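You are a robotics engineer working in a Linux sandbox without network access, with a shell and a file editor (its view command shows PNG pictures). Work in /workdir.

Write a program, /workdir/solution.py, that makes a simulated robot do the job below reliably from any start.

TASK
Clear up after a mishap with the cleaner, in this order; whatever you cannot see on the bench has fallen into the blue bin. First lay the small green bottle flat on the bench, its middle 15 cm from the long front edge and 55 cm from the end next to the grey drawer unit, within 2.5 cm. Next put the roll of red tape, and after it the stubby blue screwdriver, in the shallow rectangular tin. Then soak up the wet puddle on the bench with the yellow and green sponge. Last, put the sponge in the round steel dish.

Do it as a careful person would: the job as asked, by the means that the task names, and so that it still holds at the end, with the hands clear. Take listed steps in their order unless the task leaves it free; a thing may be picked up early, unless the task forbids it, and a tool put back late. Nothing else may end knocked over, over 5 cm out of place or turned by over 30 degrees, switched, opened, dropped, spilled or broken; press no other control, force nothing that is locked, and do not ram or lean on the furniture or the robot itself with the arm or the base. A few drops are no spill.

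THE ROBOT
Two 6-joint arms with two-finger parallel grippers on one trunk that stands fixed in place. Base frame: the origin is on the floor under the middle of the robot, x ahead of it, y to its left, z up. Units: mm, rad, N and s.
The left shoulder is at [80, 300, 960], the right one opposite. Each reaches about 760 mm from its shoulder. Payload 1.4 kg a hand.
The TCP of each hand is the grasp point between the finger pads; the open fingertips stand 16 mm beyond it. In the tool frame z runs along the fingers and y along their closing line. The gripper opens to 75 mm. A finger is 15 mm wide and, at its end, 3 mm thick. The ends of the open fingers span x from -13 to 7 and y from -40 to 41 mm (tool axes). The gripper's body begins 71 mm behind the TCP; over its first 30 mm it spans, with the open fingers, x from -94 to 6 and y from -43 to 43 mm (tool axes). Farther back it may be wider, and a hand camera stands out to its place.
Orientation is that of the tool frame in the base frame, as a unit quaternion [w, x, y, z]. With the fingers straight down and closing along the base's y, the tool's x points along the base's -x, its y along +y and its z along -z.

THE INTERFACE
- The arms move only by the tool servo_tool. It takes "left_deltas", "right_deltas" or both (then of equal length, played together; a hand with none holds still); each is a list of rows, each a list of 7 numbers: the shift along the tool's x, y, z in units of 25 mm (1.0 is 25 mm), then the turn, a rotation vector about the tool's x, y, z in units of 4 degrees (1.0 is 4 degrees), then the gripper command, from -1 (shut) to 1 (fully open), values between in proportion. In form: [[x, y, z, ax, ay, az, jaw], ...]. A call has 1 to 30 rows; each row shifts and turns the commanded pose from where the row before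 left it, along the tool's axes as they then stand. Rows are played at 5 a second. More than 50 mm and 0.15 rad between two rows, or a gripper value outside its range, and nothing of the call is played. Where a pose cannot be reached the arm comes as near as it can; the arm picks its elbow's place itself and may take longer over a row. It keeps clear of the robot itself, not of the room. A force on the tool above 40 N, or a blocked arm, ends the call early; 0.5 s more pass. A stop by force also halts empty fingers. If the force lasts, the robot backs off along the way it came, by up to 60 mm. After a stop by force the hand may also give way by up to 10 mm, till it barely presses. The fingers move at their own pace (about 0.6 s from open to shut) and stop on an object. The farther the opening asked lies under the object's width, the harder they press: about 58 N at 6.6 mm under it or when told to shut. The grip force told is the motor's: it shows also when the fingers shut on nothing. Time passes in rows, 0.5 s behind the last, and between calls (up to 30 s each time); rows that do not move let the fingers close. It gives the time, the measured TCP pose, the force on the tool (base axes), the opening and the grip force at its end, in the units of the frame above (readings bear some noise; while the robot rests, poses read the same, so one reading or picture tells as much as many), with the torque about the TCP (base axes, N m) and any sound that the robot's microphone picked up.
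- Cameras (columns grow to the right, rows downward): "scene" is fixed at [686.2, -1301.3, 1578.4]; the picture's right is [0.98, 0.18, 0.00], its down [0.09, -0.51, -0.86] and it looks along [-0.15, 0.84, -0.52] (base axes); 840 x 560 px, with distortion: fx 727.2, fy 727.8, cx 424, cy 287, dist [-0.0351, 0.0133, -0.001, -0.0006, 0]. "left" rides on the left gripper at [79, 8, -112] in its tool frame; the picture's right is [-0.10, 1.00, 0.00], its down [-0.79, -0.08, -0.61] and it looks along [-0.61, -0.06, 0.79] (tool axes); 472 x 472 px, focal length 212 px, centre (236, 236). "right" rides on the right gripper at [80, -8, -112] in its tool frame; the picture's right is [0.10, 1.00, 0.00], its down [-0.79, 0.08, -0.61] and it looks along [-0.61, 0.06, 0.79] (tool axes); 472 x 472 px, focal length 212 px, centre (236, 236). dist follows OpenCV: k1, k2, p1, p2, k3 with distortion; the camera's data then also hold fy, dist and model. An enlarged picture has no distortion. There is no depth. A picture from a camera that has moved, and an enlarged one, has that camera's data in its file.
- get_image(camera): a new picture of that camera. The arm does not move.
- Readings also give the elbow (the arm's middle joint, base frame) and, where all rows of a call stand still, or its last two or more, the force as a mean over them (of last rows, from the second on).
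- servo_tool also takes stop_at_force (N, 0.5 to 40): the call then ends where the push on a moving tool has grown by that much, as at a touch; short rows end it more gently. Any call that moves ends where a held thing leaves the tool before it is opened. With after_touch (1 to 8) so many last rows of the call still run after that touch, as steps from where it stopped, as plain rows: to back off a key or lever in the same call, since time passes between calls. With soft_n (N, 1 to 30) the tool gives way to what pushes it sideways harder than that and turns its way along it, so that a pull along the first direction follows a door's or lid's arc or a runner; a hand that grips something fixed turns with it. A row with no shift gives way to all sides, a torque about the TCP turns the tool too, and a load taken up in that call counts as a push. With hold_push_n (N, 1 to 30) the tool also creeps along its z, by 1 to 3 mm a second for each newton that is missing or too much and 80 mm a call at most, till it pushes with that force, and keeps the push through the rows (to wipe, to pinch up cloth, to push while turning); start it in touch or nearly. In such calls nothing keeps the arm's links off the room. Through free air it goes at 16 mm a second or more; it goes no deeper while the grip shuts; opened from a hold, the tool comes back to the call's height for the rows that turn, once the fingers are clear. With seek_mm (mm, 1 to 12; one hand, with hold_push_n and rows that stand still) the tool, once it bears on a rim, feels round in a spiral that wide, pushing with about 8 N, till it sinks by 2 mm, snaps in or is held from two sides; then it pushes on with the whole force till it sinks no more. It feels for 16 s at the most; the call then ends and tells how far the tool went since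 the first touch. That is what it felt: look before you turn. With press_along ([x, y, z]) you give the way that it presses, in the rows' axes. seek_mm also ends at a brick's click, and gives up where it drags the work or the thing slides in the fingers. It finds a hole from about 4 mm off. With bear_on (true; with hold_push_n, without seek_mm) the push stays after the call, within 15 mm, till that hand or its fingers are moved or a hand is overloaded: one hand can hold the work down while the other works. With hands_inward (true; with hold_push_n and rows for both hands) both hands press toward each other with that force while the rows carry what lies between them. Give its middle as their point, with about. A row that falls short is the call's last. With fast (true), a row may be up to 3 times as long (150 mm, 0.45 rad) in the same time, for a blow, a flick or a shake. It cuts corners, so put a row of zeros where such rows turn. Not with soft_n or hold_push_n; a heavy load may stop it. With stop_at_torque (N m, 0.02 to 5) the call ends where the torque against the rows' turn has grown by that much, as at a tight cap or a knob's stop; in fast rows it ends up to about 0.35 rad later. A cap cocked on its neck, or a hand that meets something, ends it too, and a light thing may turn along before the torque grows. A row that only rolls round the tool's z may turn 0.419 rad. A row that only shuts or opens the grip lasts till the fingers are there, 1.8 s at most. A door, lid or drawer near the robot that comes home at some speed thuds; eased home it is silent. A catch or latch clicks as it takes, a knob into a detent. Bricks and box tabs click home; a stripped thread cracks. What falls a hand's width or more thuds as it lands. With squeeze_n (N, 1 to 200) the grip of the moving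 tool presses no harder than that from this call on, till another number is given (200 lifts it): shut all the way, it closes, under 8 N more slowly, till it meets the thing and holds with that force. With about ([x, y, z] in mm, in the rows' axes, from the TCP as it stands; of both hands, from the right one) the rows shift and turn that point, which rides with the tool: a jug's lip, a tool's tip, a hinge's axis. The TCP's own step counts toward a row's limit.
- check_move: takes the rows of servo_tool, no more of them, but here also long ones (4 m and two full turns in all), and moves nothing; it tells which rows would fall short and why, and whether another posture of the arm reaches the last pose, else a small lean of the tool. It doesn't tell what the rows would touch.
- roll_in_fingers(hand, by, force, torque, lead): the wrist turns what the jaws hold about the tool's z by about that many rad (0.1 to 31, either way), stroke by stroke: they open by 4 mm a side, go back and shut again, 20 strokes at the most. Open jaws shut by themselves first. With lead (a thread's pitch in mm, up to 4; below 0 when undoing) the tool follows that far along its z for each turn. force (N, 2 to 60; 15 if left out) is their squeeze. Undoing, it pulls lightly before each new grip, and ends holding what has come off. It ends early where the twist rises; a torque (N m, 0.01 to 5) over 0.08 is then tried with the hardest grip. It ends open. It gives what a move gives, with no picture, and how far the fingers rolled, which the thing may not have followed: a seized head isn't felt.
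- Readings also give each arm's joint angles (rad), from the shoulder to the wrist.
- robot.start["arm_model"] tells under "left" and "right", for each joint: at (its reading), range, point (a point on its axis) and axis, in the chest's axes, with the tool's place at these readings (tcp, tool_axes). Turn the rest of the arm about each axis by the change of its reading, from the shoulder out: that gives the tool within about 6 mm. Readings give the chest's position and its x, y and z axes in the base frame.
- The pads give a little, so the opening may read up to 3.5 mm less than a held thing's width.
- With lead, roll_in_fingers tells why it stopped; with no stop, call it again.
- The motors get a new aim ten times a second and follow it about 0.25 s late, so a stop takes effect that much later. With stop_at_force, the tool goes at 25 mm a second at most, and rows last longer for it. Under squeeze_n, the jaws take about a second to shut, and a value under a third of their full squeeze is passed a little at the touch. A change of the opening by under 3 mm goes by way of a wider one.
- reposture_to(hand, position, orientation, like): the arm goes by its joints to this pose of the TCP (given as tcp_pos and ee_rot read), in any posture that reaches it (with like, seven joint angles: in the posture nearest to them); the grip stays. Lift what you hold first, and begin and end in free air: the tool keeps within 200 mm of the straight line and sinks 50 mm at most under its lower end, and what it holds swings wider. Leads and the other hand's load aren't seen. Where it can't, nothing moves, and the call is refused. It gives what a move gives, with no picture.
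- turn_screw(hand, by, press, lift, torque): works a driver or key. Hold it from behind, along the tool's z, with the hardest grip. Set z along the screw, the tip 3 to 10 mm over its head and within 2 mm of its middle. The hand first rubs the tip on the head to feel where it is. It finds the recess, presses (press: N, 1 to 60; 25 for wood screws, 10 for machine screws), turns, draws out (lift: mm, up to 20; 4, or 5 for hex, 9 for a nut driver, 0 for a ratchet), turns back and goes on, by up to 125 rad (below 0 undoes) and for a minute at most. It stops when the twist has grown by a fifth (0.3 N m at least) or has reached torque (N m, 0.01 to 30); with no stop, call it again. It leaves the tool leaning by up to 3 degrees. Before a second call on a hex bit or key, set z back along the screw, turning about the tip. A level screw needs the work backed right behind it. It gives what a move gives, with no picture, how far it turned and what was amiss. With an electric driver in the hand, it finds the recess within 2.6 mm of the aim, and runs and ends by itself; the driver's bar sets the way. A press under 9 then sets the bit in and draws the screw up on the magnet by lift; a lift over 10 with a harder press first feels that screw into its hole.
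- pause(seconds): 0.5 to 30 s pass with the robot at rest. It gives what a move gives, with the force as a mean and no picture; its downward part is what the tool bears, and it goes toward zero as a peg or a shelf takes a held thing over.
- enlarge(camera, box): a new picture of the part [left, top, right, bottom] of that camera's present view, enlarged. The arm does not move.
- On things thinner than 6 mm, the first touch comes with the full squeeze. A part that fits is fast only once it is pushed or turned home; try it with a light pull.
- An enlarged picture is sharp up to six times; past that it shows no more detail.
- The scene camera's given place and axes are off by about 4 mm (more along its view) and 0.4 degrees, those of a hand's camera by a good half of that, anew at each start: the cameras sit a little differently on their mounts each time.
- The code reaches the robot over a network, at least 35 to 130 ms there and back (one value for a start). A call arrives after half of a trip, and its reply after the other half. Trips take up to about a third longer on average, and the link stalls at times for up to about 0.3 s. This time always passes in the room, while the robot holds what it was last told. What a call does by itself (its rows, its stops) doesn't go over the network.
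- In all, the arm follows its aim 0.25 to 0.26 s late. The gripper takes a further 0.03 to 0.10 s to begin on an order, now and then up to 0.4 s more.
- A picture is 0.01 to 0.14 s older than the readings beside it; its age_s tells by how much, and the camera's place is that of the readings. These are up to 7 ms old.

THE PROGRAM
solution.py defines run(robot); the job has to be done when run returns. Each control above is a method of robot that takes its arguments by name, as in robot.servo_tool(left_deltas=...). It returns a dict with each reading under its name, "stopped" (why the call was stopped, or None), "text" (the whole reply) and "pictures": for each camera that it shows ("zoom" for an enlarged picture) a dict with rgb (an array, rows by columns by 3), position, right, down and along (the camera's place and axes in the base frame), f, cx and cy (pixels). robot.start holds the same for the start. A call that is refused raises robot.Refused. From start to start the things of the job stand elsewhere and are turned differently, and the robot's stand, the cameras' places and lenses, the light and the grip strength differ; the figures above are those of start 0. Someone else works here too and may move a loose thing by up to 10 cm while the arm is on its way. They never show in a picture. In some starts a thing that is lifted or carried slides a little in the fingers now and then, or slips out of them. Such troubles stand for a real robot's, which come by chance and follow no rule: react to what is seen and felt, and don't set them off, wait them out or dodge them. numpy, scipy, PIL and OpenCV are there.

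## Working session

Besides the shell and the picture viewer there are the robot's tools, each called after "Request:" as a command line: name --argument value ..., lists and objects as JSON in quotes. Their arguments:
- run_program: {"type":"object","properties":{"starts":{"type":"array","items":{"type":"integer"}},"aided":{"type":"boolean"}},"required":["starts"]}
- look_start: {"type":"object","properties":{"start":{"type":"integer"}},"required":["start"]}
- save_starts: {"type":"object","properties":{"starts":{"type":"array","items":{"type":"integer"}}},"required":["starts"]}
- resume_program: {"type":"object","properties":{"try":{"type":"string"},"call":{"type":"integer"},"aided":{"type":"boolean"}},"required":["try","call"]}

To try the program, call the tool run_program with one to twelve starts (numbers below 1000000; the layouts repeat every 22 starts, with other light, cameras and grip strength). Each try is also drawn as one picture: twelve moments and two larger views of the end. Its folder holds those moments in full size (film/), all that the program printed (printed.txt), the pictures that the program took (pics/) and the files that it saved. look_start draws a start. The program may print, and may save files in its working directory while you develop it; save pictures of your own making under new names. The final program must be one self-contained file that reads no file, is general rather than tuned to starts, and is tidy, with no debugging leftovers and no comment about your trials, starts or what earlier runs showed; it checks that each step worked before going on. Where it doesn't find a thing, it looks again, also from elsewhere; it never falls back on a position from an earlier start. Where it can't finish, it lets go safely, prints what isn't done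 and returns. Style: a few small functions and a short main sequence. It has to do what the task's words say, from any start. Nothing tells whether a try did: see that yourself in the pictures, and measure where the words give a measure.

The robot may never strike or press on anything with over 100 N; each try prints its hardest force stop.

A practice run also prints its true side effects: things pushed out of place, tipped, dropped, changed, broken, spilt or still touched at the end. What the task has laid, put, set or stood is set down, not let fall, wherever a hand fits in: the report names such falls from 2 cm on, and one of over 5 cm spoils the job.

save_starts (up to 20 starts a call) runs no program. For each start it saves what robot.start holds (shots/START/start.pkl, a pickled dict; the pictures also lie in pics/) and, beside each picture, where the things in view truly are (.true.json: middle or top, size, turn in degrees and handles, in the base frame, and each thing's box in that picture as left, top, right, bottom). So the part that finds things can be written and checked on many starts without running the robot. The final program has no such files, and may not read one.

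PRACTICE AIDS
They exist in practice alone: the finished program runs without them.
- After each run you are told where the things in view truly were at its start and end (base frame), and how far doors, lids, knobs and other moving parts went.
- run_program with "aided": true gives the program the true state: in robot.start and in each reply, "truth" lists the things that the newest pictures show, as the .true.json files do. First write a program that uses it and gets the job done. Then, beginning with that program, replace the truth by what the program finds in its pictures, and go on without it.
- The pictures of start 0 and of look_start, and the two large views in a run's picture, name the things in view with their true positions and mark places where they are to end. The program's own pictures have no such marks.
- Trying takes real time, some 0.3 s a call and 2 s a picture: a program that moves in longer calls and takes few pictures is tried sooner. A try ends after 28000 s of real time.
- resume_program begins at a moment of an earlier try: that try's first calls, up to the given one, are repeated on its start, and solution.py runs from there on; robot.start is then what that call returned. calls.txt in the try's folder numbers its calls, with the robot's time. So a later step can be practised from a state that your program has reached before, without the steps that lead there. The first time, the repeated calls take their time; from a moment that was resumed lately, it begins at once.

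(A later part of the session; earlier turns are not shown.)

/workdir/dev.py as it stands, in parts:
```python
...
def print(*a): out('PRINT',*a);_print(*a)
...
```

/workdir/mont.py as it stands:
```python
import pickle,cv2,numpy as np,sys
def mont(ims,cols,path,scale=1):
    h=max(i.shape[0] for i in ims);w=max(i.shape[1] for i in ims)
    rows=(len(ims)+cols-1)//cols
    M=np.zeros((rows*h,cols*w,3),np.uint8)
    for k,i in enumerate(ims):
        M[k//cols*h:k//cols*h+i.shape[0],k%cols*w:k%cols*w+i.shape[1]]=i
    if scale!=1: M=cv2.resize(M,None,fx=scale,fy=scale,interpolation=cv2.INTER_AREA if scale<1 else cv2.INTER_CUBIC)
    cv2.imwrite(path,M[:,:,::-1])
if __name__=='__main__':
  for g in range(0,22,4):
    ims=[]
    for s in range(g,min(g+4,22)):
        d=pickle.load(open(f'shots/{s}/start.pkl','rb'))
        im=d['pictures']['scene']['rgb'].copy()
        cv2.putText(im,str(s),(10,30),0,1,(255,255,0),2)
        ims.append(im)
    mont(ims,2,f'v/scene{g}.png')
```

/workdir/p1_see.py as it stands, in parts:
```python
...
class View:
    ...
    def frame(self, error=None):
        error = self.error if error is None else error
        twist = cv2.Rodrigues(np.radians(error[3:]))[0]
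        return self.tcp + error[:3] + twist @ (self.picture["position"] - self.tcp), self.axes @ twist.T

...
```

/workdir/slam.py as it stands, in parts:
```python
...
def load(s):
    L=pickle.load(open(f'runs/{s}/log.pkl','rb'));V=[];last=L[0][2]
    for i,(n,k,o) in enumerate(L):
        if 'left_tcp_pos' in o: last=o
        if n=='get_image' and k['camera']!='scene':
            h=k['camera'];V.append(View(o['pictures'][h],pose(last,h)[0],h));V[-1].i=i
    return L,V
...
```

Request:
run_program --starts '[0,1,4,16]' --aided true

```text
start 0: the program ran to its end; ended at 309 s after 187 calls; force stops 0; side effects: none; picture: runs/011_start0/film.png
truly, at the start (base frame, mm): cleaner bottle middle [534.0, -229.0, 786.0], turned -166.0 degrees; wide bench top top [650.0, -120.0, 760.0], turned -90.0 degrees; insulating tape middle [591.0, -168.0, 773.0], turned -90.0 degrees; cleaner tin middle [603.0, -484.0, 776.0], turned -100.0 degrees; stubby screwdriver middle [510.0, -140.0, 780.0], turned -90.0 degrees; sponge middle [658.0, 113.0, 776.0]; screw dish middle [616.0, 317.0, 781.0], turned -5.0 degrees; bottle cap middle [521.0, -179.0, 786.0], turned -166.0 degrees; steel bin middle [570.0, -180.0, 802.0], turned -90.0 degrees; core offcut middle [625.0, -261.0, 767.0], turned 8.0 degrees; core offcut middle [564.0, -90.0, 767.0], turned 109.0 degrees; core offcut middle [624.0, -96.0, 767.0], turned -71.0 degrees; choke core middle [756.0, -347.0, 778.0], turned -125.0 degrees; copper coil middle [752.0, -360.0, 778.0], turned -125.0 degrees; dust brush middle [750.0, 230.0, 768.0], turned -86.0 degrees; copper coil middle [766.0, -339.0, 778.0], turned -125.0 degrees
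truly, at the end (base frame, mm): cleaner bottle middle [577.0, 29.0, 781.0], turned -85.0 degrees; wide bench top top [650.0, -120.0, 760.0], turned -90.0 degrees; insulating tape middle [605.0, -457.0, 773.0], turned -133.0 degrees; cleaner tin middle [610.0, -484.0, 776.0], turned -93.0 degrees; stubby screwdriver middle [618.0, -493.0, 788.0], turned 107.0 degrees; sponge middle [537.0, 507.0, 793.0]; screw dish middle [616.0, 317.0, 781.0], turned -5.0 degrees; bottle cap middle [526.0, 25.0, 781.0], turned -85.0 degrees; core offcut middle [564.0, -90.0, 767.0], turned 109.0 degrees; steel bin middle [570.0, -180.0, 802.0], turned -90.0 degrees; core offcut middle [624.0, -96.0, 767.0], turned -71.0 degrees; core offcut middle [625.0, -261.0, 767.0], turned 9.0 degrees; scrap scale tare button middle [754.0, 410.0, 779.0], slid to -0.0 (shut 0.0, open 2.0)
truly, parts that move: scrap scale tare button slides from 0 (shut) to 2 (open) mm: -0 at the start, -0 to -0 on the way, -0 at the end; supply rocker switch turns from -11 (shut) to 11 (open) degrees: -11 at the start, -11 to -11 on the way, -11 at the end
Stopped, because the screwdriver is nowhere to be seen. Not done: put the screwdriver in the tin, soak up the puddle, put the sponge in the dish, check the bottle.

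start 1: the program ran to its end; ended at 540 s after 301 calls; force stops 0; side effects: none; picture: runs/011_start1/film.png
truly, at the start (base frame, mm): cleaner bottle middle [484.0, -229.0, 786.0], turned -166.0 degrees; insulating tape middle [541.0, -168.0, 773.0], turned -90.0 degrees; cleaner tin middle [510.0, -471.0, 776.0], turned 146.0 degrees; stubby screwdriver middle [460.0, -140.0, 780.0], turned -90.0 degrees; sponge middle [619.0, 39.0, 776.0]; screw dish middle [478.0, 295.0, 781.0], turned 92.0 degrees; bottle cap middle [471.0, -179.0, 786.0], turned -166.0 degrees; steel bin middle [520.0, -180.0, 802.0], turned -90.0 degrees; core offcut middle [575.0, -261.0, 767.0], turned 8.0 degrees; core offcut middle [514.0, -90.0, 767.0], turned 109.0 degrees; choke core middle [706.0, -347.0, 778.0], turned -125.0 degrees; copper coil middle [702.0, -360.0, 778.0], turned -125.0 degrees; dust brush middle [700.0, 230.0, 768.0], turned -86.0 degrees; copper coil middle [716.0, -339.0, 778.0], turned -125.0 degrees; steel yoke middle [731.0, -365.0, 778.0], turned -125.0 degrees; copper coil middle [715.0, -429.0, 778.0], turned -70.0 degrees
truly, at the end (base frame, mm): cleaner bottle middle [530.0, 39.0, 782.0], turned 115.0 degrees; wide bench top top [600.0, -120.0, 760.0], turned -90.0 degrees; insulating tape middle [527.0, -483.0, 773.0], turned -108.0 degrees; cleaner tin middle [507.0, -467.0, 776.0], turned 147.0 degrees; stubby screwdriver middle [487.0, -464.0, 781.0], turned -85.0 degrees; sponge middle [480.0, 114.0, 776.0]; screw dish middle [478.0, 295.0, 781.0], turned 92.0 degrees; bottle cap middle [577.0, 61.0, 782.0], turned 115.0 degrees; core offcut middle [515.0, -90.0, 767.0], turned 108.0 degrees; core offcut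 middle [574.0, -96.0, 767.0], turned -72.0 degrees; thumb screw middle [742.0, 50.0, 849.0], turned -90.0 degrees; dust brush middle [700.0, 230.0, 768.0], turned -86.0 degrees; steel bin middle [520.0, -180.0, 802.0], turned -90.0 degrees; core offcut middle [575.0, -261.0, 767.0], turned 8.0 degrees; supply hood middle [800.0, 0.0, 804.0], turned -90.0 degrees; dead supply board middle [795.0, 0.0, 792.0], turned -90.0 degrees
truly, parts that move: supply rocker switch turns from -11 (shut) to 11 (open) degrees: -11 at the start, -11 to -11 on the way, -11 at the end; dead supply fan wheel turns from 0 (shut) to 360 (open) degrees: 0 at the start, 0 to 0 on the way, 0 at the end; scrap scale tare button slides from 0 (shut) to 2 (open) mm: -0 at the start, -0 to -0 on the way, -0 at the end
Trying again, because something is under the right hand.
Stopped, because the bench stays wet. Not done: soak up the puddle, put the sponge in the dish, check the bottle.

start 4: the program ran to its end; ended at 518 s after 283 calls; force stops 0; side effects: none; picture: runs/011_start4/film.png
truly, at the start (base frame, mm): cleaner bottle middle [434.0, -179.0, 786.0], turned -166.0 degrees; wide bench top top [550.0, -70.0, 760.0], turned -90.0 degrees; insulating tape middle [491.0, -118.0, 773.0], turned -90.0 degrees; cleaner tin middle [526.0, -332.0, 776.0], turned -82.0 degrees; stubby screwdriver middle [410.0, -90.0, 780.0], turned -90.0 degrees; sponge middle [591.0, 75.0, 776.0]; screw dish middle [397.0, 353.0, 781.0], turned 17.0 degrees; core offcut middle [525.0, -211.0, 767.0], turned 8.0 degrees; bottle cap middle [421.0, -129.0, 786.0], turned -166.0 degrees; steel bin middle [470.0, -130.0, 802.0], turned -90.0 degrees; copper coil middle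 [652.0, -310.0, 778.0], turned -125.0 degrees; choke core middle [656.0, -297.0, 778.0], turned -125.0 degrees; dust brush middle [650.0, 280.0, 768.0], turned -86.0 degrees; copper coil middle [666.0, -289.0, 778.0], turned -125.0 degrees; core offcut middle [464.0, -40.0, 767.0], turned 109.0 degrees; copper coil middle [665.0, -379.0, 778.0], turned -70.0 degrees
truly, at the end (base frame, mm): cleaner bottle middle [479.0, 83.0, 782.0], turned 115.0 degrees; wide bench top top [550.0, -70.0, 760.0], turned -90.0 degrees; insulating tape middle [543.0, -356.0, 773.0], turned -117.0 degrees; cleaner tin middle [526.0, -330.0, 776.0], turned -79.0 degrees; stubby screwdriver middle [519.0, -314.0, 787.0], turned -39.0 degrees; sponge middle [434.0, 156.0, 776.0]; screw dish middle [397.0, 353.0, 781.0], turned 17.0 degrees; bottle cap middle [526.0, 105.0, 782.0], turned 115.0 degrees; core offcut middle [464.0, -40.0, 767.0], turned 108.0 degrees; core offcut middle [524.0, -46.0, 767.0], turned -72.0 degrees; thumb screw middle [692.0, 100.0, 849.0], turned -90.0 degrees; dust brush middle [650.0, 280.0, 768.0], turned -86.0 degrees; steel bin middle [470.0, -130.0, 802.0], turned -90.0 degrees; choke core middle [665.0, -392.0, 778.0], turned -70.0 degrees; core offcut middle [525.0, -211.0, 767.0], turned 8.0 degrees; copper coil middle [665.0, -379.0, 778.0], turned -70.0 degrees
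truly, parts that move: supply rocker switch turns from -11 (shut) to 11 (open) degrees: -11 at the start, -11 to -11 on the way, -11 at the end; scrap scale tare button slides from 0 (shut) to 2 (open) mm: -0 at the start, -0 to -0 on the way, -0 at the end; dead supply fan wheel turns from 0 (shut) to 360 (open) degrees: 0 at the start, 0 to 0 on the way, 0 at the end
Stopped, because the bench stays wet. Not done: soak up the puddle, put the sponge in the dish, check the bottle.

start 16: the program ran to its end; ended at 743 s after 433 calls; force stops 0; side effects: none; picture: runs/011_start16/film.png
truly, at the start (base frame, mm): cleaner bottle middle [484.0, -279.0, 786.0], turned -166.0 degrees; insulating tape middle [541.0, -218.0, 773.0], turned -90.0 degrees; cleaner tin middle [566.0, -542.0, 776.0], turned 159.0 degrees; stubby screwdriver middle [460.0, -190.0, 780.0], turned -90.0 degrees; sponge middle [643.0, -9.0, 776.0]; screw dish middle [544.0, 269.0, 781.0], turned -73.0 degrees; bottle cap middle [471.0, -229.0, 786.0], turned -166.0 degrees; steel bin middle [520.0, -230.0, 802.0], turned -90.0 degrees; core offcut middle [575.0, -311.0, 767.0], turned 8.0 degrees; core offcut middle [514.0, -140.0, 767.0], turned 109.0 degrees; core offcut middle [574.0, -146.0, 767.0], turned -71.0 degrees; choke core middle [706.0, -397.0, 778.0], turned -125.0 degrees; copper coil middle [702.0, -410.0, 778.0], turned -125.0 degrees; dust brush middle [700.0, 180.0, 768.0], turned -86.0 degrees; copper coil middle [716.0, -389.0, 778.0], turned -125.0 degrees; pliers middle [754.0, -278.0, 768.0], turned -15.0 degrees
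truly, at the end (base frame, mm): cleaner bottle middle [528.0, -11.0, 781.0], turned 115.0 degrees; wide bench top top [600.0, -170.0, 760.0], turned -90.0 degrees; insulating tape middle [533.0, -510.0, 773.0], turned 160.0 degrees; cleaner tin middle [559.0, -523.0, 776.0], turned 149.0 degrees; stubby screwdriver middle [563.0, -533.0, 788.0], turned 128.0 degrees; sponge middle [482.0, 63.0, 776.0]; screw dish middle [544.0, 269.0, 781.0], turned -73.0 degrees; bottle cap middle [576.0, 11.0, 781.0], turned 115.0 degrees; core offcut middle [514.0, -140.0, 767.0], turned 109.0 degrees; core offcut middle [574.0, -146.0, 767.0], turned -71.0 degrees; thumb screw middle [742.0, 0.0, 849.0], turned -90.0 degrees; dust brush middle [700.0, 180.0, 768.0], turned -86.0 degrees; core offcut middle [575.0, -311.0, 767.0], turned 9.0 degrees; steel bin middle [520.0, -230.0, 802.0], turned -90.0 degrees; supply hood middle [800.0, -50.0, 804.0], turned -90.0 degrees; dead supply board middle [795.0, -50.0, 792.0], turned -90.0 degrees
truly, parts that move: scrap scale tare button slides from 0 (shut) to 2 (open) mm: -0 at the start, -0 to -0 on the way, -0 at the end; supply rocker switch turns from -11 (shut) to 11 (open) degrees: -11 at the start, -11 to -11 on the way, -11 at the end; dead supply fan wheel turns from 0 (shut) to 360 (open) degrees: 0 at the start, 0 to 0 on the way, 0 at the end
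Trying again, because the screwdriver is not where it was.
Trying again, because something is under the right hand.
Stopped, because the bench stays wet. Not done: soak up the puddle, put the sponge in the dish, check the bottle.
```

```bash
cd /workdir && grep -h "wet\|cpu" runs/011_start{1,4,16}/dev.txt | tr '\n' ';'; cat > wetshow.py <<'E'
import sys,pickle,cv2,numpy as np
from mont import mont
ims=[]
for r in sys.argv[1:]:
    E=pickle.load(open(f'runs/{r}/errs.pkl','rb'))[1]
    L=pickle.load(open(f'runs/{r}/log.pkl','rb'))
    calls=[int(l.split()[0]) for l in open(f'runs/{r}/dev.txt') if l.split()[1:2]==['wet']]
    for (level,wet),c in list(zip(E,calls))[:2]:
        g=np.nan_to_num(level*200+60,nan=0).clip(0,255).astype(np.uint8);im=np.dstack([g,g,g]);im[np.isnan(level)]=(0,0,90)
        im=cv2.resize(im,(330,330),interpolation=cv2.INTER_NEAREST);w=cv2.resize(wet,(330,330),interpolation=cv2.INTER_NEAREST)
        cs,_=cv2.findContours(w,cv2.RETR_LIST,cv2.CHAIN_APPROX_NONE);cv2.drawContours(im,cs,-1,(255,0,0),1)
        ims+=[np.ascontiguousarray(im.transpose(1,0,2)),L[c][2]['pictures']['left']['rgb'][:330,71:401].copy()]
mont(ims,4,'v/show.png',1.0)
E
python3 wetshow.py 011_start1 011_start4 011_start16
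```

```text
201 wet 237;217 wet 225;229 wet 265;243 wet 259;255 wet 250;271 wet 243;283 wet 241;295 wet 289;295 PRINT Stopped, because the bench stays wet. Not done: soak up the puddle, put the sponge in the dish, check the bottle.;301 cpu 67;176 wet 206;190 wet 206;205 wet 201;217 wet 159;232 wet 249;247 wet 202;261 wet 208;277 wet 222;277 PRINT Stopped, because the bench stays wet. Not done: soak up the puddle, put the sponge in the dish, check the bottle.;283 cpu 65;276 wet 500;297 wet 477;317 wet 381;337 wet 524;356 wet 426;380 wet 451;405 wet 583;427 wet 461;427 PRINT Stopped, because the bench stays wet. Not done: soak up the puddle, put the sponge in the dish, check the bottle.;433 cpu 85;
```

View /workdir/v/show.png

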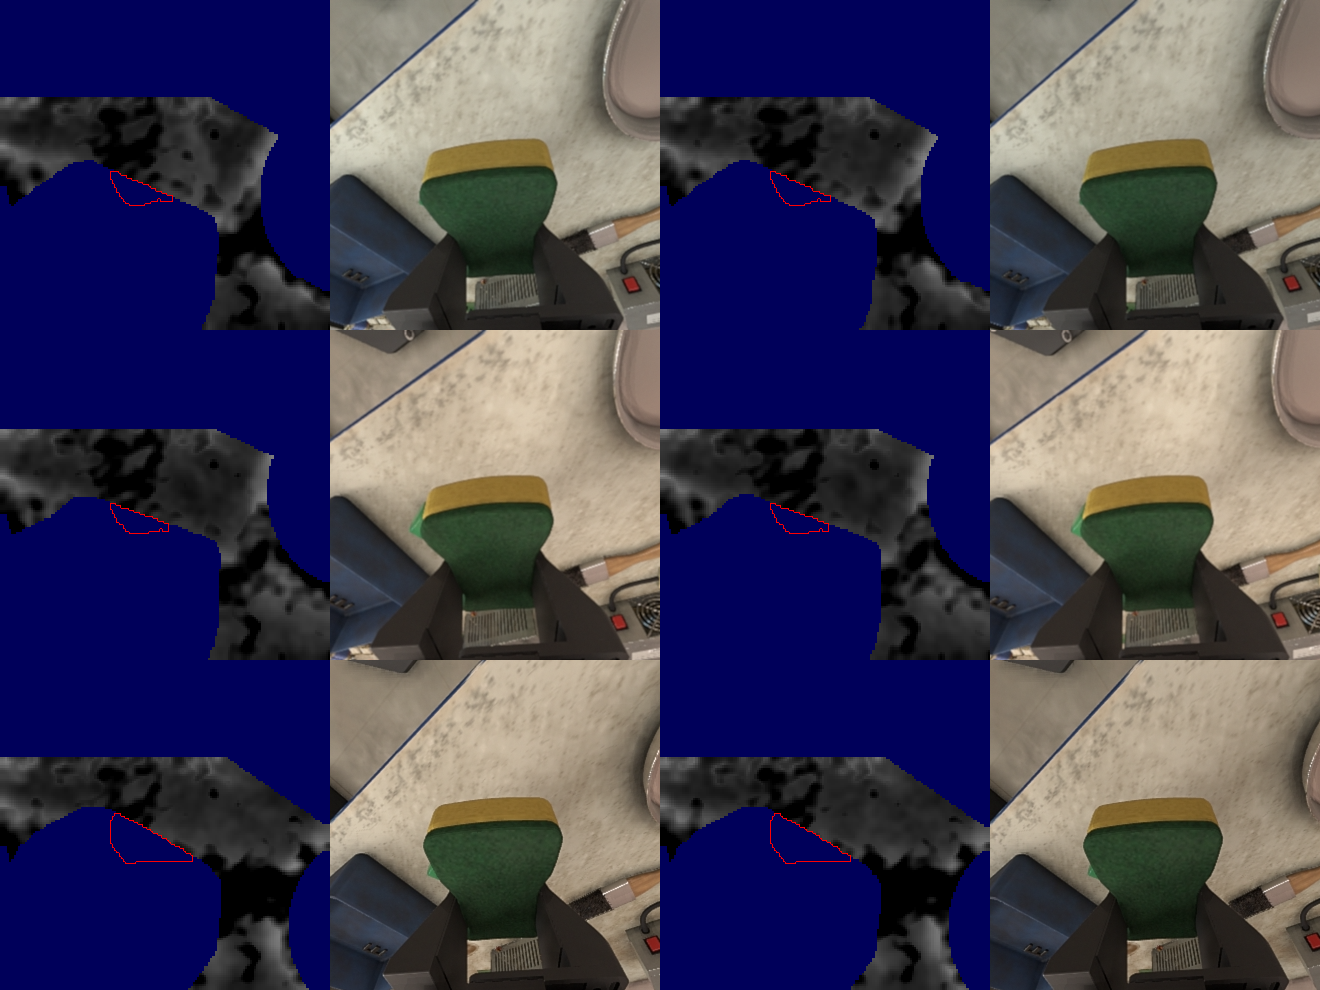

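```bash
cd /workdir && cat > tinlog.py <<'E'
import sys,re
for r in sys.argv[1:]:
    print('==',r);on=False
    for l in open(f'runs/{r}/dev.txt'):
        w=l.split()
        if w[1] in('PLAN','PLACE') and w[2]=='tape': on=True
        if w[1]=='PLAN' and w[2]=='sponge': on=False
        if on and (w[1] in('PLAN','PLACE','held','PRINT') or (w[1] in('spot','confirm') and w[2] in('tape','tin','screwdriver'))): print(re.sub(r' +',' ',l.rstrip().replace('array','').replace('screwdriver','scr'))[:125])
E
python3 tinlog.py 011_start0 011_start1 011_start4 011_start16
```

```text
== 011_start0
 90 PLAN tape 13.4 (0, 24, 9.5) 180 25 [ 589. -166. 764. 220. -3.] [ 598. -450. 762. 170. 0.] loc [28. 12.] 90
 93 confirm tape 0.86 [ 589. -166.] 0 err [-2. 2.] 0 z773 tilt 0
 95 confirm tape 0.82 [ 589. -166.] 0 err [-2. 2.] 0 z773 tilt 0
106 spot tin 0.36 [ 601. -479.] 80 err [-2. 5.] 0 z776 tilt 0
106 PLACE tape 4.1 (0, 24, 9.5) 180 25 [ 595. -449. 762. 170. 0.] loc [28. 12.] 90
111 confirm tin 0.43 [ 602. -479.] 80 err [-1. 5.] 0 z776 tilt 0
112 held [(0.44, ([4.4, 3.8])), (0.51, ([-0.2, 1. ])), (0.51, ([-5.9, -1. ]))]
127 spot tape 0.69 [ 595. -447.] 170 err [0. 4.] 0 z773 tilt 0
127 spot tin 0.50 [ 598. -476.] 83 err [-2. 4.] 1 z776 tilt 0
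129 spot scr 0.56 [ 508. -113.] 267 err [-2. 3.] -3 z780 tilt 0
129 PLAN scr 44.4 (2, 0, 16.5) 180 40 [ 508. -113. 764. 267. 15.] [ 611. -513. 762. 103. 12.] loc [-35. -17.] 20
132 confirm scr 0.38 LOW [ 511. -102.] 270 err [ 1. 14.] 0 z780 tilt 0
135 confirm scr 0.43 [ 508. -109.] 272 err [-2. 7.] 2 z780 tilt 0
142 spot tin 0.37 [ 598. -476.] 82 err [-2. 4.] -0 z776 tilt 0
142 PLACE scr 23.1 (2, 0, 16.5) 180 40 [ 610. -513. 762. 102. 12.] loc [-35. -17.] 20
149 confirm tin 0.34 [ 599. -474.] 84 err [-1. 6.] 2 z776 tilt 0
169 spot scr 0.24 LOW [ 637. -523.] 112 err [12. -7.] 6 z788 tilt 15
169 spot scr 0.24 LOW [ 637. -523.] 112 err [12. -7.] 6 z788 tilt 15
171 spot scr 0.17 LOW [553. -96.] 54 err [-72. 420.] -52 z788 tilt 15
171 spot scr 0.09 LOW [ 556. -115.] 83 err [-69. 401.] -24 z788 tilt 15
173 spot scr 0.14 LOW [ 638. -461.] -69 err [13. 55.] -176 z788 tilt 15
173 spot scr 0.10 LOW [ 454. -541.] 184 err [-171. -25.] 77 z788 tilt 15
175 spot scr 0.24 LOW [ 634. -526.] 108 err [ 9. -10.] 1 z788 tilt 15
175 spot scr 0.08 LOW [ 581. -389.] 264 err [-44. 127.] 158 z788 tilt 15
177 spot scr 0.23 LOW [618. -83.] 38 err [ -7. 433.] -70 z788 tilt 15
177 spot scr 0.07 LOW [ 579. -206.] -74 err [-46. 310.] 180 z788 tilt 15
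179 spot scr 0.15 LOW [612. -92.] 186 err [-13. 424.] 79 z788 tilt 15
179 spot scr 0.07 LOW [526. -42.] 288 err [-99. 474.] -179 z788 tilt 15
181 spot scr 0.14 LOW [ 450. -498.] 176 err [-175. 18.] 70 z788 tilt 15
181 spot scr 0.00 LOW [ 307. -576.] -95 err [-318. -60.] 158 z788 tilt 15
183 spot scr 0.17 LOW [ 538. -442.] 16 err [-87. 74.] -91 z788 tilt 15
183 spot scr 0.12 LOW [ 447. -315.] 174 err [-178. 201.] 67 z788 tilt 15
185 spot scr 0.16 LOW [ 561. -251.] 22 err [-64. 265.] -84 z788 tilt 15
185 spot scr 0.11 LOW [ 480. -188.] 81 err [-145. 328.] -26 z788 tilt 15
187 spot scr 0.21 LOW [ 447. -179.] 178 err [-178. 337.] 71 z788 tilt 15
187 spot scr 0.00 LOW [ 300. -163.] -95 err [-325. 353.] 158 z788 tilt 15
187 PRINT Stopped, because the scr is nowhere to be seen. Not done: put the scr in the tin, soak up the puddle, put the spong
== 011_start1
 88 PLAN tape 4.8 (0, 24, 9.5) 0 10 [ 545. -169. 764. 80. 0.] [ 530. -502. 762. 416. 0.] loc [-28. 12.] 270
 91 confirm tape 0.89 [ 544. -169.] 0 err [ 3. -1.] 0 z773 tilt 0
 96 confirm tape 0.80 [ 544. -171.] 0 err [ 3. -3.] 0 z773 tilt 0
104 spot tin 0.32 [ 506. -472.] 146 err [-4. -1.] 0 z776 tilt 0
104 PLACE tape 2.3 (0, 24, 9.5) 0 10 [ 523. -497. 762. 416. 0.] loc [-28. 12.] 270
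110 confirm tin 0.39 [ 512. -478.] 148 err [ 2. -7.] 2 z776 tilt 0
111 held [(0.48, ([-1.6, 2.5])), (0.53, ([1.7, 1.1])), (0.54, ([ 4.1, -1. ]))]
123 spot tape 0.82 [ 533. -506.] 418 err [ 5. -7.] 0 z773 tilt 0
123 spot tin 0.41 [ 514. -480.] 146 err [ 2. -6.] -0 z776 tilt 0
125 spot scr 0.60 [ 462. -115.] 267 err [2. 1.] -2 z780 tilt 0
125 PLAN scr 32.2 (2, 0, 16.5) 0 0 [ 462. -115. 764. 267. -18.] [ 495. -447. 762. 286. 6.] loc [ 35. -17.] 140
128 confirm scr 0.45 [ 462. -115.] 270 err [2. 1.] 2 z780 tilt 0
130 confirm scr 0.34 LOW [ 463. -113.] 269 err [3. 3.] 0 z780 tilt 0
138 spot tin 0.33 [ 514. -480.] 146 err [ 2. -6.] -0 z776 tilt 0
138 PLACE scr 18.4 (2, 0, 16.5) 0 0 [ 495. -447. 762. 286. 6.] loc [ 35. -17.] 140
145 confirm tin 0.21 LOW [ 513. -478.] 146 err [ 1. -4.] -0 z776 tilt 0
150 PRINT Trying again, because something is under the right hand.
155 spot tin 0.40 [ 510. -474.] 148 err [ 3. -6.] 1 z776 tilt 0
155 PLACE scr 18.4 (2, 0, 16.5) 0 0 [ 489. -441. 762. 288. 6.] loc [ 35. -17.] 140
161 confirm tin 0.21 LOW [ 509. -473.] 148 err [ 2. -5.] 1 z776 tilt 0
171 spot scr 0.38 LOW [ 488. -447.] 281 err [ 3. -7.] 6 z781 tilt 47
171 spot tin 0.42 [ 510. -473.] 146 err [ 3. -6.] -0 z776 tilt 0
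171 spot tape 0.75 [ 532. -490.] 418 err [ 5. -7.] 0 z773 tilt 0
== 011_start4
 75 PLAN tape 7.9 (0, 24, 9.5) 0 15 [ 490. -119. 764. 70. 0.] [ 541. -360. 762. 408. 0.] loc [-28. -11.] 310
 78 confirm tape 0.89 [ 491. -119.] 0 err [ 0. -1.] 0 z773 tilt 0
 80 confirm tape 0.82 [ 491. -121.] 0 err [-0. -3.] 0 z773 tilt 0
 87 spot tin 0.49 [ 526. -334.] 98 err [ 0. -2.] 0 z776 tilt 0
 87 PLACE tape 5.0 (0, 24, 9.5) 0 15 [ 542. -360. 762. 408. 0.] loc [-28. -11.] 310
 91 confirm tin 0.37 [ 526. -334.] 98 err [ 0. -2.] 0 z776 tilt 0
 92 held [(0.48, ([-7.5, 4. ])), (0.56, ([-3.4, 2.3])), (0.6, ([0.1, 1.4]))]
104 spot tape 0.84 [ 546. -364.] 408 err [ 2. -3.] -0 z773 tilt 0
104 spot tin 0.40 [ 527. -338.] 100 err [-1. -3.] 1 z776 tilt 0
106 spot scr 0.58 [409. -66.] 268 err [-1. 0.] -2 z780 tilt 0
106 PLAN scr 45.4 (2, 0, 16.5) 0 0 [409. -66. 764. 268. -18.] [ 504. -306. 762. 320. -6.] loc [35. 17.] 220
110 confirm scr 0.49 [409. -66.] 270 err [-1. 0.] 0 z780 tilt 0
112 confirm scr 0.37 LOW [408. -66.] 272 err [-2. 0.] 2 z780 tilt 0
119 spot tin 0.40 [ 527. -338.] 100 err [-1. -3.] 1 z776 tilt 0
119 PLACE scr 20.2 (2, 0, 16.5) 0 0 [ 504. -306. 762. 320. -6.] loc [35. 17.] 220
123 confirm tin 0.23 LOW [ 527. -337.] 98 err [-1. -2.] -0 z776 tilt 0
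138 spot scr 0.33 LOW [ 503. -304.] 324 err [ 3. -5.] 2 z787 tilt 13
138 spot tin 0.38 [ 525. -333.] 102 err [-1. -3.] 1 z776 tilt 0
138 spot tape 0.77 [ 545. -359.] 408 err [ 2. -3.] -0 z773 tilt 0
== 011_start16
 71 PLAN tape 12.9 (0, 24, 9.5) 0 20 [ 547. -219. 764. 60. 0.] [ 549. -523. 762. 338. 0.] loc [ 28. -11.] 180
 74 confirm tape 0.90 [ 547. -219.] 0 err [ 6. -1.] 0 z773 tilt 0
 76 confirm tape 0.85 [ 546. -218.] 0 err [5. 0.] 0 z773 tilt 0
 83 spot tin 0.21 LOW [ 571. -545.] 160 err [ 5. -3.] 1 z776 tilt 0
 83 spot tin 0.21 LOW [ 571. -545.] 160 err [ 5. -3.] 1 z776 tilt 0
 85 spot tin 0.15 LOW [ 519. -191.] 188 err [-47. 351.] 30 z776 tilt 0
 85 spot tin 0.15 LOW [ 519. -191.] 188 err [-47. 351.] 30 z776 tilt 0
 87 spot tin 0.37 [ 571. -545.] 160 err [ 5. -3.] 1 z776 tilt 0
 87 PLACE tape 9.0 (0, 24, 9.5) 0 20 [ 548. -524. 762. 340. 0.] loc [ 28. -11.] 180
 91 confirm tin 0.27 LOW [ 572. -547.] 157 err [ 6. -5.] -2 z776 tilt 0
 92 held [(0.49, ([2.4, 2.1])), (0.53, ([7.2, 0.9])), (0.48, ([11.2, -0.7]))]
108 spot tape 0.74 [ 549. -512.] 337 err [ 9. -4.] 0 z773 tilt 0
108 spot tin 0.38 [ 569. -528.] 152 err [ 8. -5.] 0 z776 tilt 0
108 PLAN tape 14.5 (0, 24, 9.5) 180 25 [ 549. -512. 762. 587. -6.] [ 549. -505. 762. 212. 0.] loc [ 28. -12.] 60
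111 confirm tape 0.84 [ 548. -509.] 337 err [ 8. -1.] 0 z773 tilt 0
113 confirm tape 0.74 [ 549. -509.] 337 err [ 9. -1.] 0 z773 tilt 0
120 spot tin 0.31 [ 566. -526.] 152 err [ 5. -3.] 0 z776 tilt 0
120 PLACE tape 6.0 (0, 24, 9.5) 180 25 [ 546. -503. 762. 212. 0.] loc [ 28. -12.] 60
127 confirm tin 0.43 [ 568. -527.] 154 err [ 7. -4.] 2 z776 tilt 0
128 held [(0.41, ([-4.4, 0.5])), (0.37, ([-9.1, -1.1])), (0.33, ([-11.9, -1.7]))]
149 spot tape 0.76 [ 547. -505.] 214 err [ 9. -4.] -0 z773 tilt 0
149 spot tin 0.40 [ 563. -524.] 152 err [ 8. -5.] 0 z776 tilt 0
151 spot scr 0.59 [ 464. -166.] 268 err [4. 0.] -1 z780 tilt 0
151 PLAN scr 46.2 (2, 0, 16.5) 180 45 [ 464. -166. 764. 268. 21.] [ 586. -556. 762. 112. -6.] loc [-35. 17.] 320
154 confirm scr 0.38 LOW [ 462. -153.] 270 err [ 2. 13.] 1 z780 tilt 0
156 confirm scr 0.35 LOW [ 459. -137.] 272 err [-2. 29.] 3 z780 tilt 0
156 PRINT Trying again, because the scr is not where it was.
160 spot scr 0.61 [ 464. -165.] 268 err [3. 1.] -0 z780 tilt 0
160 PLAN scr 48.2 (2, 0, 16.5) 180 45 [ 464. -165. 764. 268. 21.] [ 586. -556. 762. 112. -6.] loc [-35. 17.] 320
163 confirm scr 0.38 LOW [ 462. -153.] 270 err [ 1. 13.] 1 z780 tilt 0
165 confirm scr 0.37 LOW [ 458. -141.] 273 err [-2. 25.] 4 z780 tilt 0
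175 spot tin 0.29 LOW [ 562. -523.] 150 err [ 7. -4.] -2 z776 tilt 0
175 spot tin 0.29 LOW [ 562. -523.] 150 err [ 7. -4.] -2 z776 tilt 0
177 spot tin 0.10 LOW [ 503. -180.] 192 err [-52. 339.] 40 z776 tilt 0
177 spot tin 0.10 LOW [ 558. -262.] 92 err [ 3. 257.] -60 z776 tilt 0
179 spot tin 0.32 [ 564. -524.] 152 err [ 9. -5.] 0 z776 tilt 0
179 PLACE scr 20.8 (2, 0, 16.5) 180 45 [ 586. -555. 762. 132. -12.] loc [-35. 17.] 340
184 confirm tin 0.33 [ 563. -523.] 152 err [ 8. -4.] 0 z776 tilt 0
194 PRINT Trying again, because something is under the right hand.
199 spot tin 0.30 LOW [ 563. -524.] 150 err [ 5. -3.] -0 z776 tilt 0
199 spot tin 0.30 LOW [ 563. -524.] 150 err [ 5. -3.] -0 z776 tilt 0
201 spot tin 0.09 LOW [ 563. -114.] 182 err [ 5. 407.] 31 z776 tilt 0
201 spot tin 0.09 LOW [ 558. -261.] 94 err [ 0. 260.] -58 z776 tilt 0
203 spot tin 0.32 [ 566. -526.] 152 err [ 8. -5.] 1 z776 tilt 0
203 PLACE scr 20.8 (2, 0, 16.5) 180 45 [ 588. -557. 762. 132. -12.] loc [-35. 17.] 340
207 confirm tin 0.30 LOW [ 567. -526.] 152 err [ 9. -5.] 1 z776 tilt 0
224 spot scr 0.25 LOW [ 552. -521.] -26 err [-26. 31.] -154 z788 tilt 27
224 spot scr 0.25 LOW [ 552. -521.] -26 err [-26. 31.] -154 z788 tilt 27
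226 spot scr 0.16 LOW [ 575. -319.] -36 err [ -3. 233.] -164 z788 tilt 27
226 spot scr 0.07 LOW [ 542. -260.] 286 err [-36. 292.] 158 z788 tilt 27
228 spot scr 0.28 LOW [ 593. -571.] 124 err [ 15. -19.] -4 z788 tilt 27
228 spot tin 0.38 [ 566. -528.] 148 err [ 7. -5.] -0 z776 tilt 0
228 spot tape 0.64 [ 542. -513.] 214 err [ 9. -3.] -0 z773 tilt 0
```

```bash
cd /workdir && cat > crop.py <<'E'
import sys,pickle,cv2,numpy as np
from mont import mont
# crop.py  run:i:x,y,z,half ...   (crop round a world point, as read)
ims=[];C={}
for a in sys.argv[1:]:
    r,i,p=a.split(':');i=int(i);x,y,z,h=map(float,p.split(','))
    if r not in C: C[r]=pickle.load(open(f'runs/{r}/log.pkl','rb'))
    L=C[r];P=L[i][2]['pictures'][L[i][1]['camera']]
    q=(np.array([x,y,z])-P['position'])@np.array([P['right'],P['down'],P['along']]).T
    u,v=q[:2]/q[2]*P['f']+236;r=h/q[2]*P['f']
    M=np.array([[160/r,0,160-u*160/r],[0,160/r,160-v*160/r]])
    im=cv2.warpAffine(P['rgb'],M,(320,320),flags=cv2.INTER_CUBIC);cv2.putText(im,str(i),(5,22),0,.7,(255,255,0),2);ims.append(im)
mont(ims,min(len(ims),4),'v/show.png',1.0)
E
python3 crop.py 011_start0:127:600,-480,780,95 011_start0:149:600,-480,790,110 011_start0:169:610,-484,780,95 011_start1:171:510,-470,780,95 011_start4:123:526,-334,790,110 011_start4:138:526,-334,780,95 011_start16:83:566,-542,780,95 011_start16:108:566,-528,780,95 011_start16:149:560,-524,780,95 011_start16:156:462,-166,780,110 011_start16:207:560,-524,790,110 011_start16:224:560,-524,780,95; sed -n '/^149 confirm/,/^168/p' runs/011_start0/dev.txt | cut -c1-100; sed -n '/^123 confirm/,/^137/p' runs/011_start4/dev.txt | cut -c1-100
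```

```text
149 confirm tin 0.34  [ 599. -474.] 84 err [-1.  6.] 2 z776 tilt 0
150 move r [ 601. -496.  825.] [-80. -36. -19.] d [-2. -0. -3.] F [12. -2. -2.] o 33.8 sp 36
151 trim r [ 602. -496.  828.] [-80. -36. -19.] d [-0. -0. -1.] F [ 4. -1. -2.] o 33.8 sp 35
152 move r [ 605. -496.  805.] [-80. -37. -20.] d [ 2. -1.  5.] F [ 4. -1.  1.] o 33.8 sp 41
153 trim r [ 606. -497.  804.] [-80. -37. -20.] d [ 4. -2.  5.] F [-0.  0.  2.] o 33.8 sp 42
154 trim r [ 606. -497.  804.] [-80. -37. -20.] d [ 3. -1.  4.] F [-3.  1.  2.] o 33.8 sp 42
155 trim r [ 606. -497.  804.] [-80. -37. -21.] d [ 4. -1.  5.] F [ 5. -2.  3.] o 33.8 sp 43
156 trim r [ 606. -497.  804.] [-80. -37. -21.] d [ 4. -1.  4.] F [ 6. -1.  2.] o 33.8 sp 43
157 move r [ 609. -504.  803.] [-79. -36. -19.] d [-5.  5.  3.] F [-10.   4.   4.] o 33.8 sp 31
158 trim r [ 610. -510.  790.] [-80. -36. -19.] d [-3. -1. -9.] F [-8.  2.  1.] o 33.6 sp 30
159 trim r [ 609. -507.  792.] [-79. -36. -19.] d [-4.  2. -8.] F [-2.  1. -2.] o 33.5 sp 30
160 trim r [ 611. -508.  795.] [-80. -36. -19.] d [-2.  0. -5.] F [ 3. -0. -2.] o 33.5 sp 29
161 trim r [ 613. -509.  798.] [-80. -36. -19.] d [ 0. -0. -1.] F [ 3. -0. -3.] o 33.5 sp 28
162 move r [ 616. -510.  791.] [-80. -37. -20.] d [ 2. -1. 10.] F [-1.  0.  2.] o 33.5 sp 30
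163 trim r [ 617. -510.  790.] [-80. -37. -20.] d [ 4. -1.  9.] F [-5.  1.  4.] o 33.5 sp 30
164 trim r [ 618. -510.  789.] [-80. -37. -21.] d [ 4. -1.  8.] F [ 1. -1.  6.] o 33.5 sp 30
165 jaws r [ 618. -510.  785.] [-80. -37. -21.] d [0. 0. 0.] F [ 1. -1.  5.] o 47.8 sp 31
166 move r [ 615. -509.  804.] [-80. -36. -20.] d [ -3.   1. -16.] F [ 4. -1. -2.] o 47.8 sp 27
167 move r [ 617. -509.  900.] [-80. -37. -20.] d [-1.  1. -0.] F [16. -3.  1.] o 47.8 sp 9
168 move r [ 518. -477.  938.] [-22.  -7. -16.] d [ 1. -2. -2.] F [10. -3.  2.] o 47.8 sp 3
123 confirm tin 0.23 LOW [ 527. -337.] 98 err [-1. -2.] -0 z776 tilt 0
124 move r [ 516. -315.  830.] [-42.  -5.  -0.] d [-2. -1. -1.] F [-10.   1.  -1.] o 34.5 sp -0
125 trim r [ 520. -313.  831.] [-42.  -5.  -1.] d [2. 1. 0.] F [ 7.  0. -1.] o 34.5 sp 1
126 trim r [ 514. -314.  827.] [-42.  -5.   0.] d [-4. -1. -3.] F [ 4.  1. -1.] o 34.5 sp 1
127 trim r [ 520. -313.  833.] [-41.  -5.  -1.] d [3. 1. 2.] F [ 6. -0. -2.] o 34.5 sp 1
128 trim r [ 516. -314.  831.] [-42.  -5.  -1.] d [-1. -1.  0.] F [-7.  1. -1.] o 34.5 sp 2
129 move r [ 518. -313.  802.] [-41.  -5.   1.] d [0. 0. 1.] F [-6. -0.  1.] o 34.5 sp 3
130 move r [ 505. -304.  800.] [-42.  -4.   4.] d [ 1. -0. -1.] F [ 7. -1. -2.] o 34.5 sp 1
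131 move r [ 504. -305.  793.] [-42.  -5.   4.] d [-0. -1. 10.] F [ 3. -0.  4.] o 34.2 sp 6
132 trim r [ 503. -304.  788.] [-42.  -5.   4.] d [-0. -1.  5.] F [-5. -0.  4.] o 34.1 sp 7
133 trim r [ 504. -304.  786.] [-42.  -5.   4.] d [-0. -1.  3.] F [-2. -1.  6.] o 34.1 sp 7
134 jaws r [ 505. -303.  778.] [-41.  -4.   4.] d [0. 0. 0.] F [-4. -1.  5.] o 47.0 sp 10
135 move r [ 506. -301.  803.] [-41.  -4.   3.] d [  1.   1. -10.] F [12. -0. -1.] o 47.2 sp 5
136 move r [ 506. -303.  902.] [-42.  -4.  -6.] d [ 1. -0.  2.] F [ 7. -1.  1.] o 47.2 sp -0
137 move r [ 505. -305.  942.] [ -1.  -0. -12.] d [0. 0. 2.] F [-5. -1. -4.] o 47.2 sp -2
```

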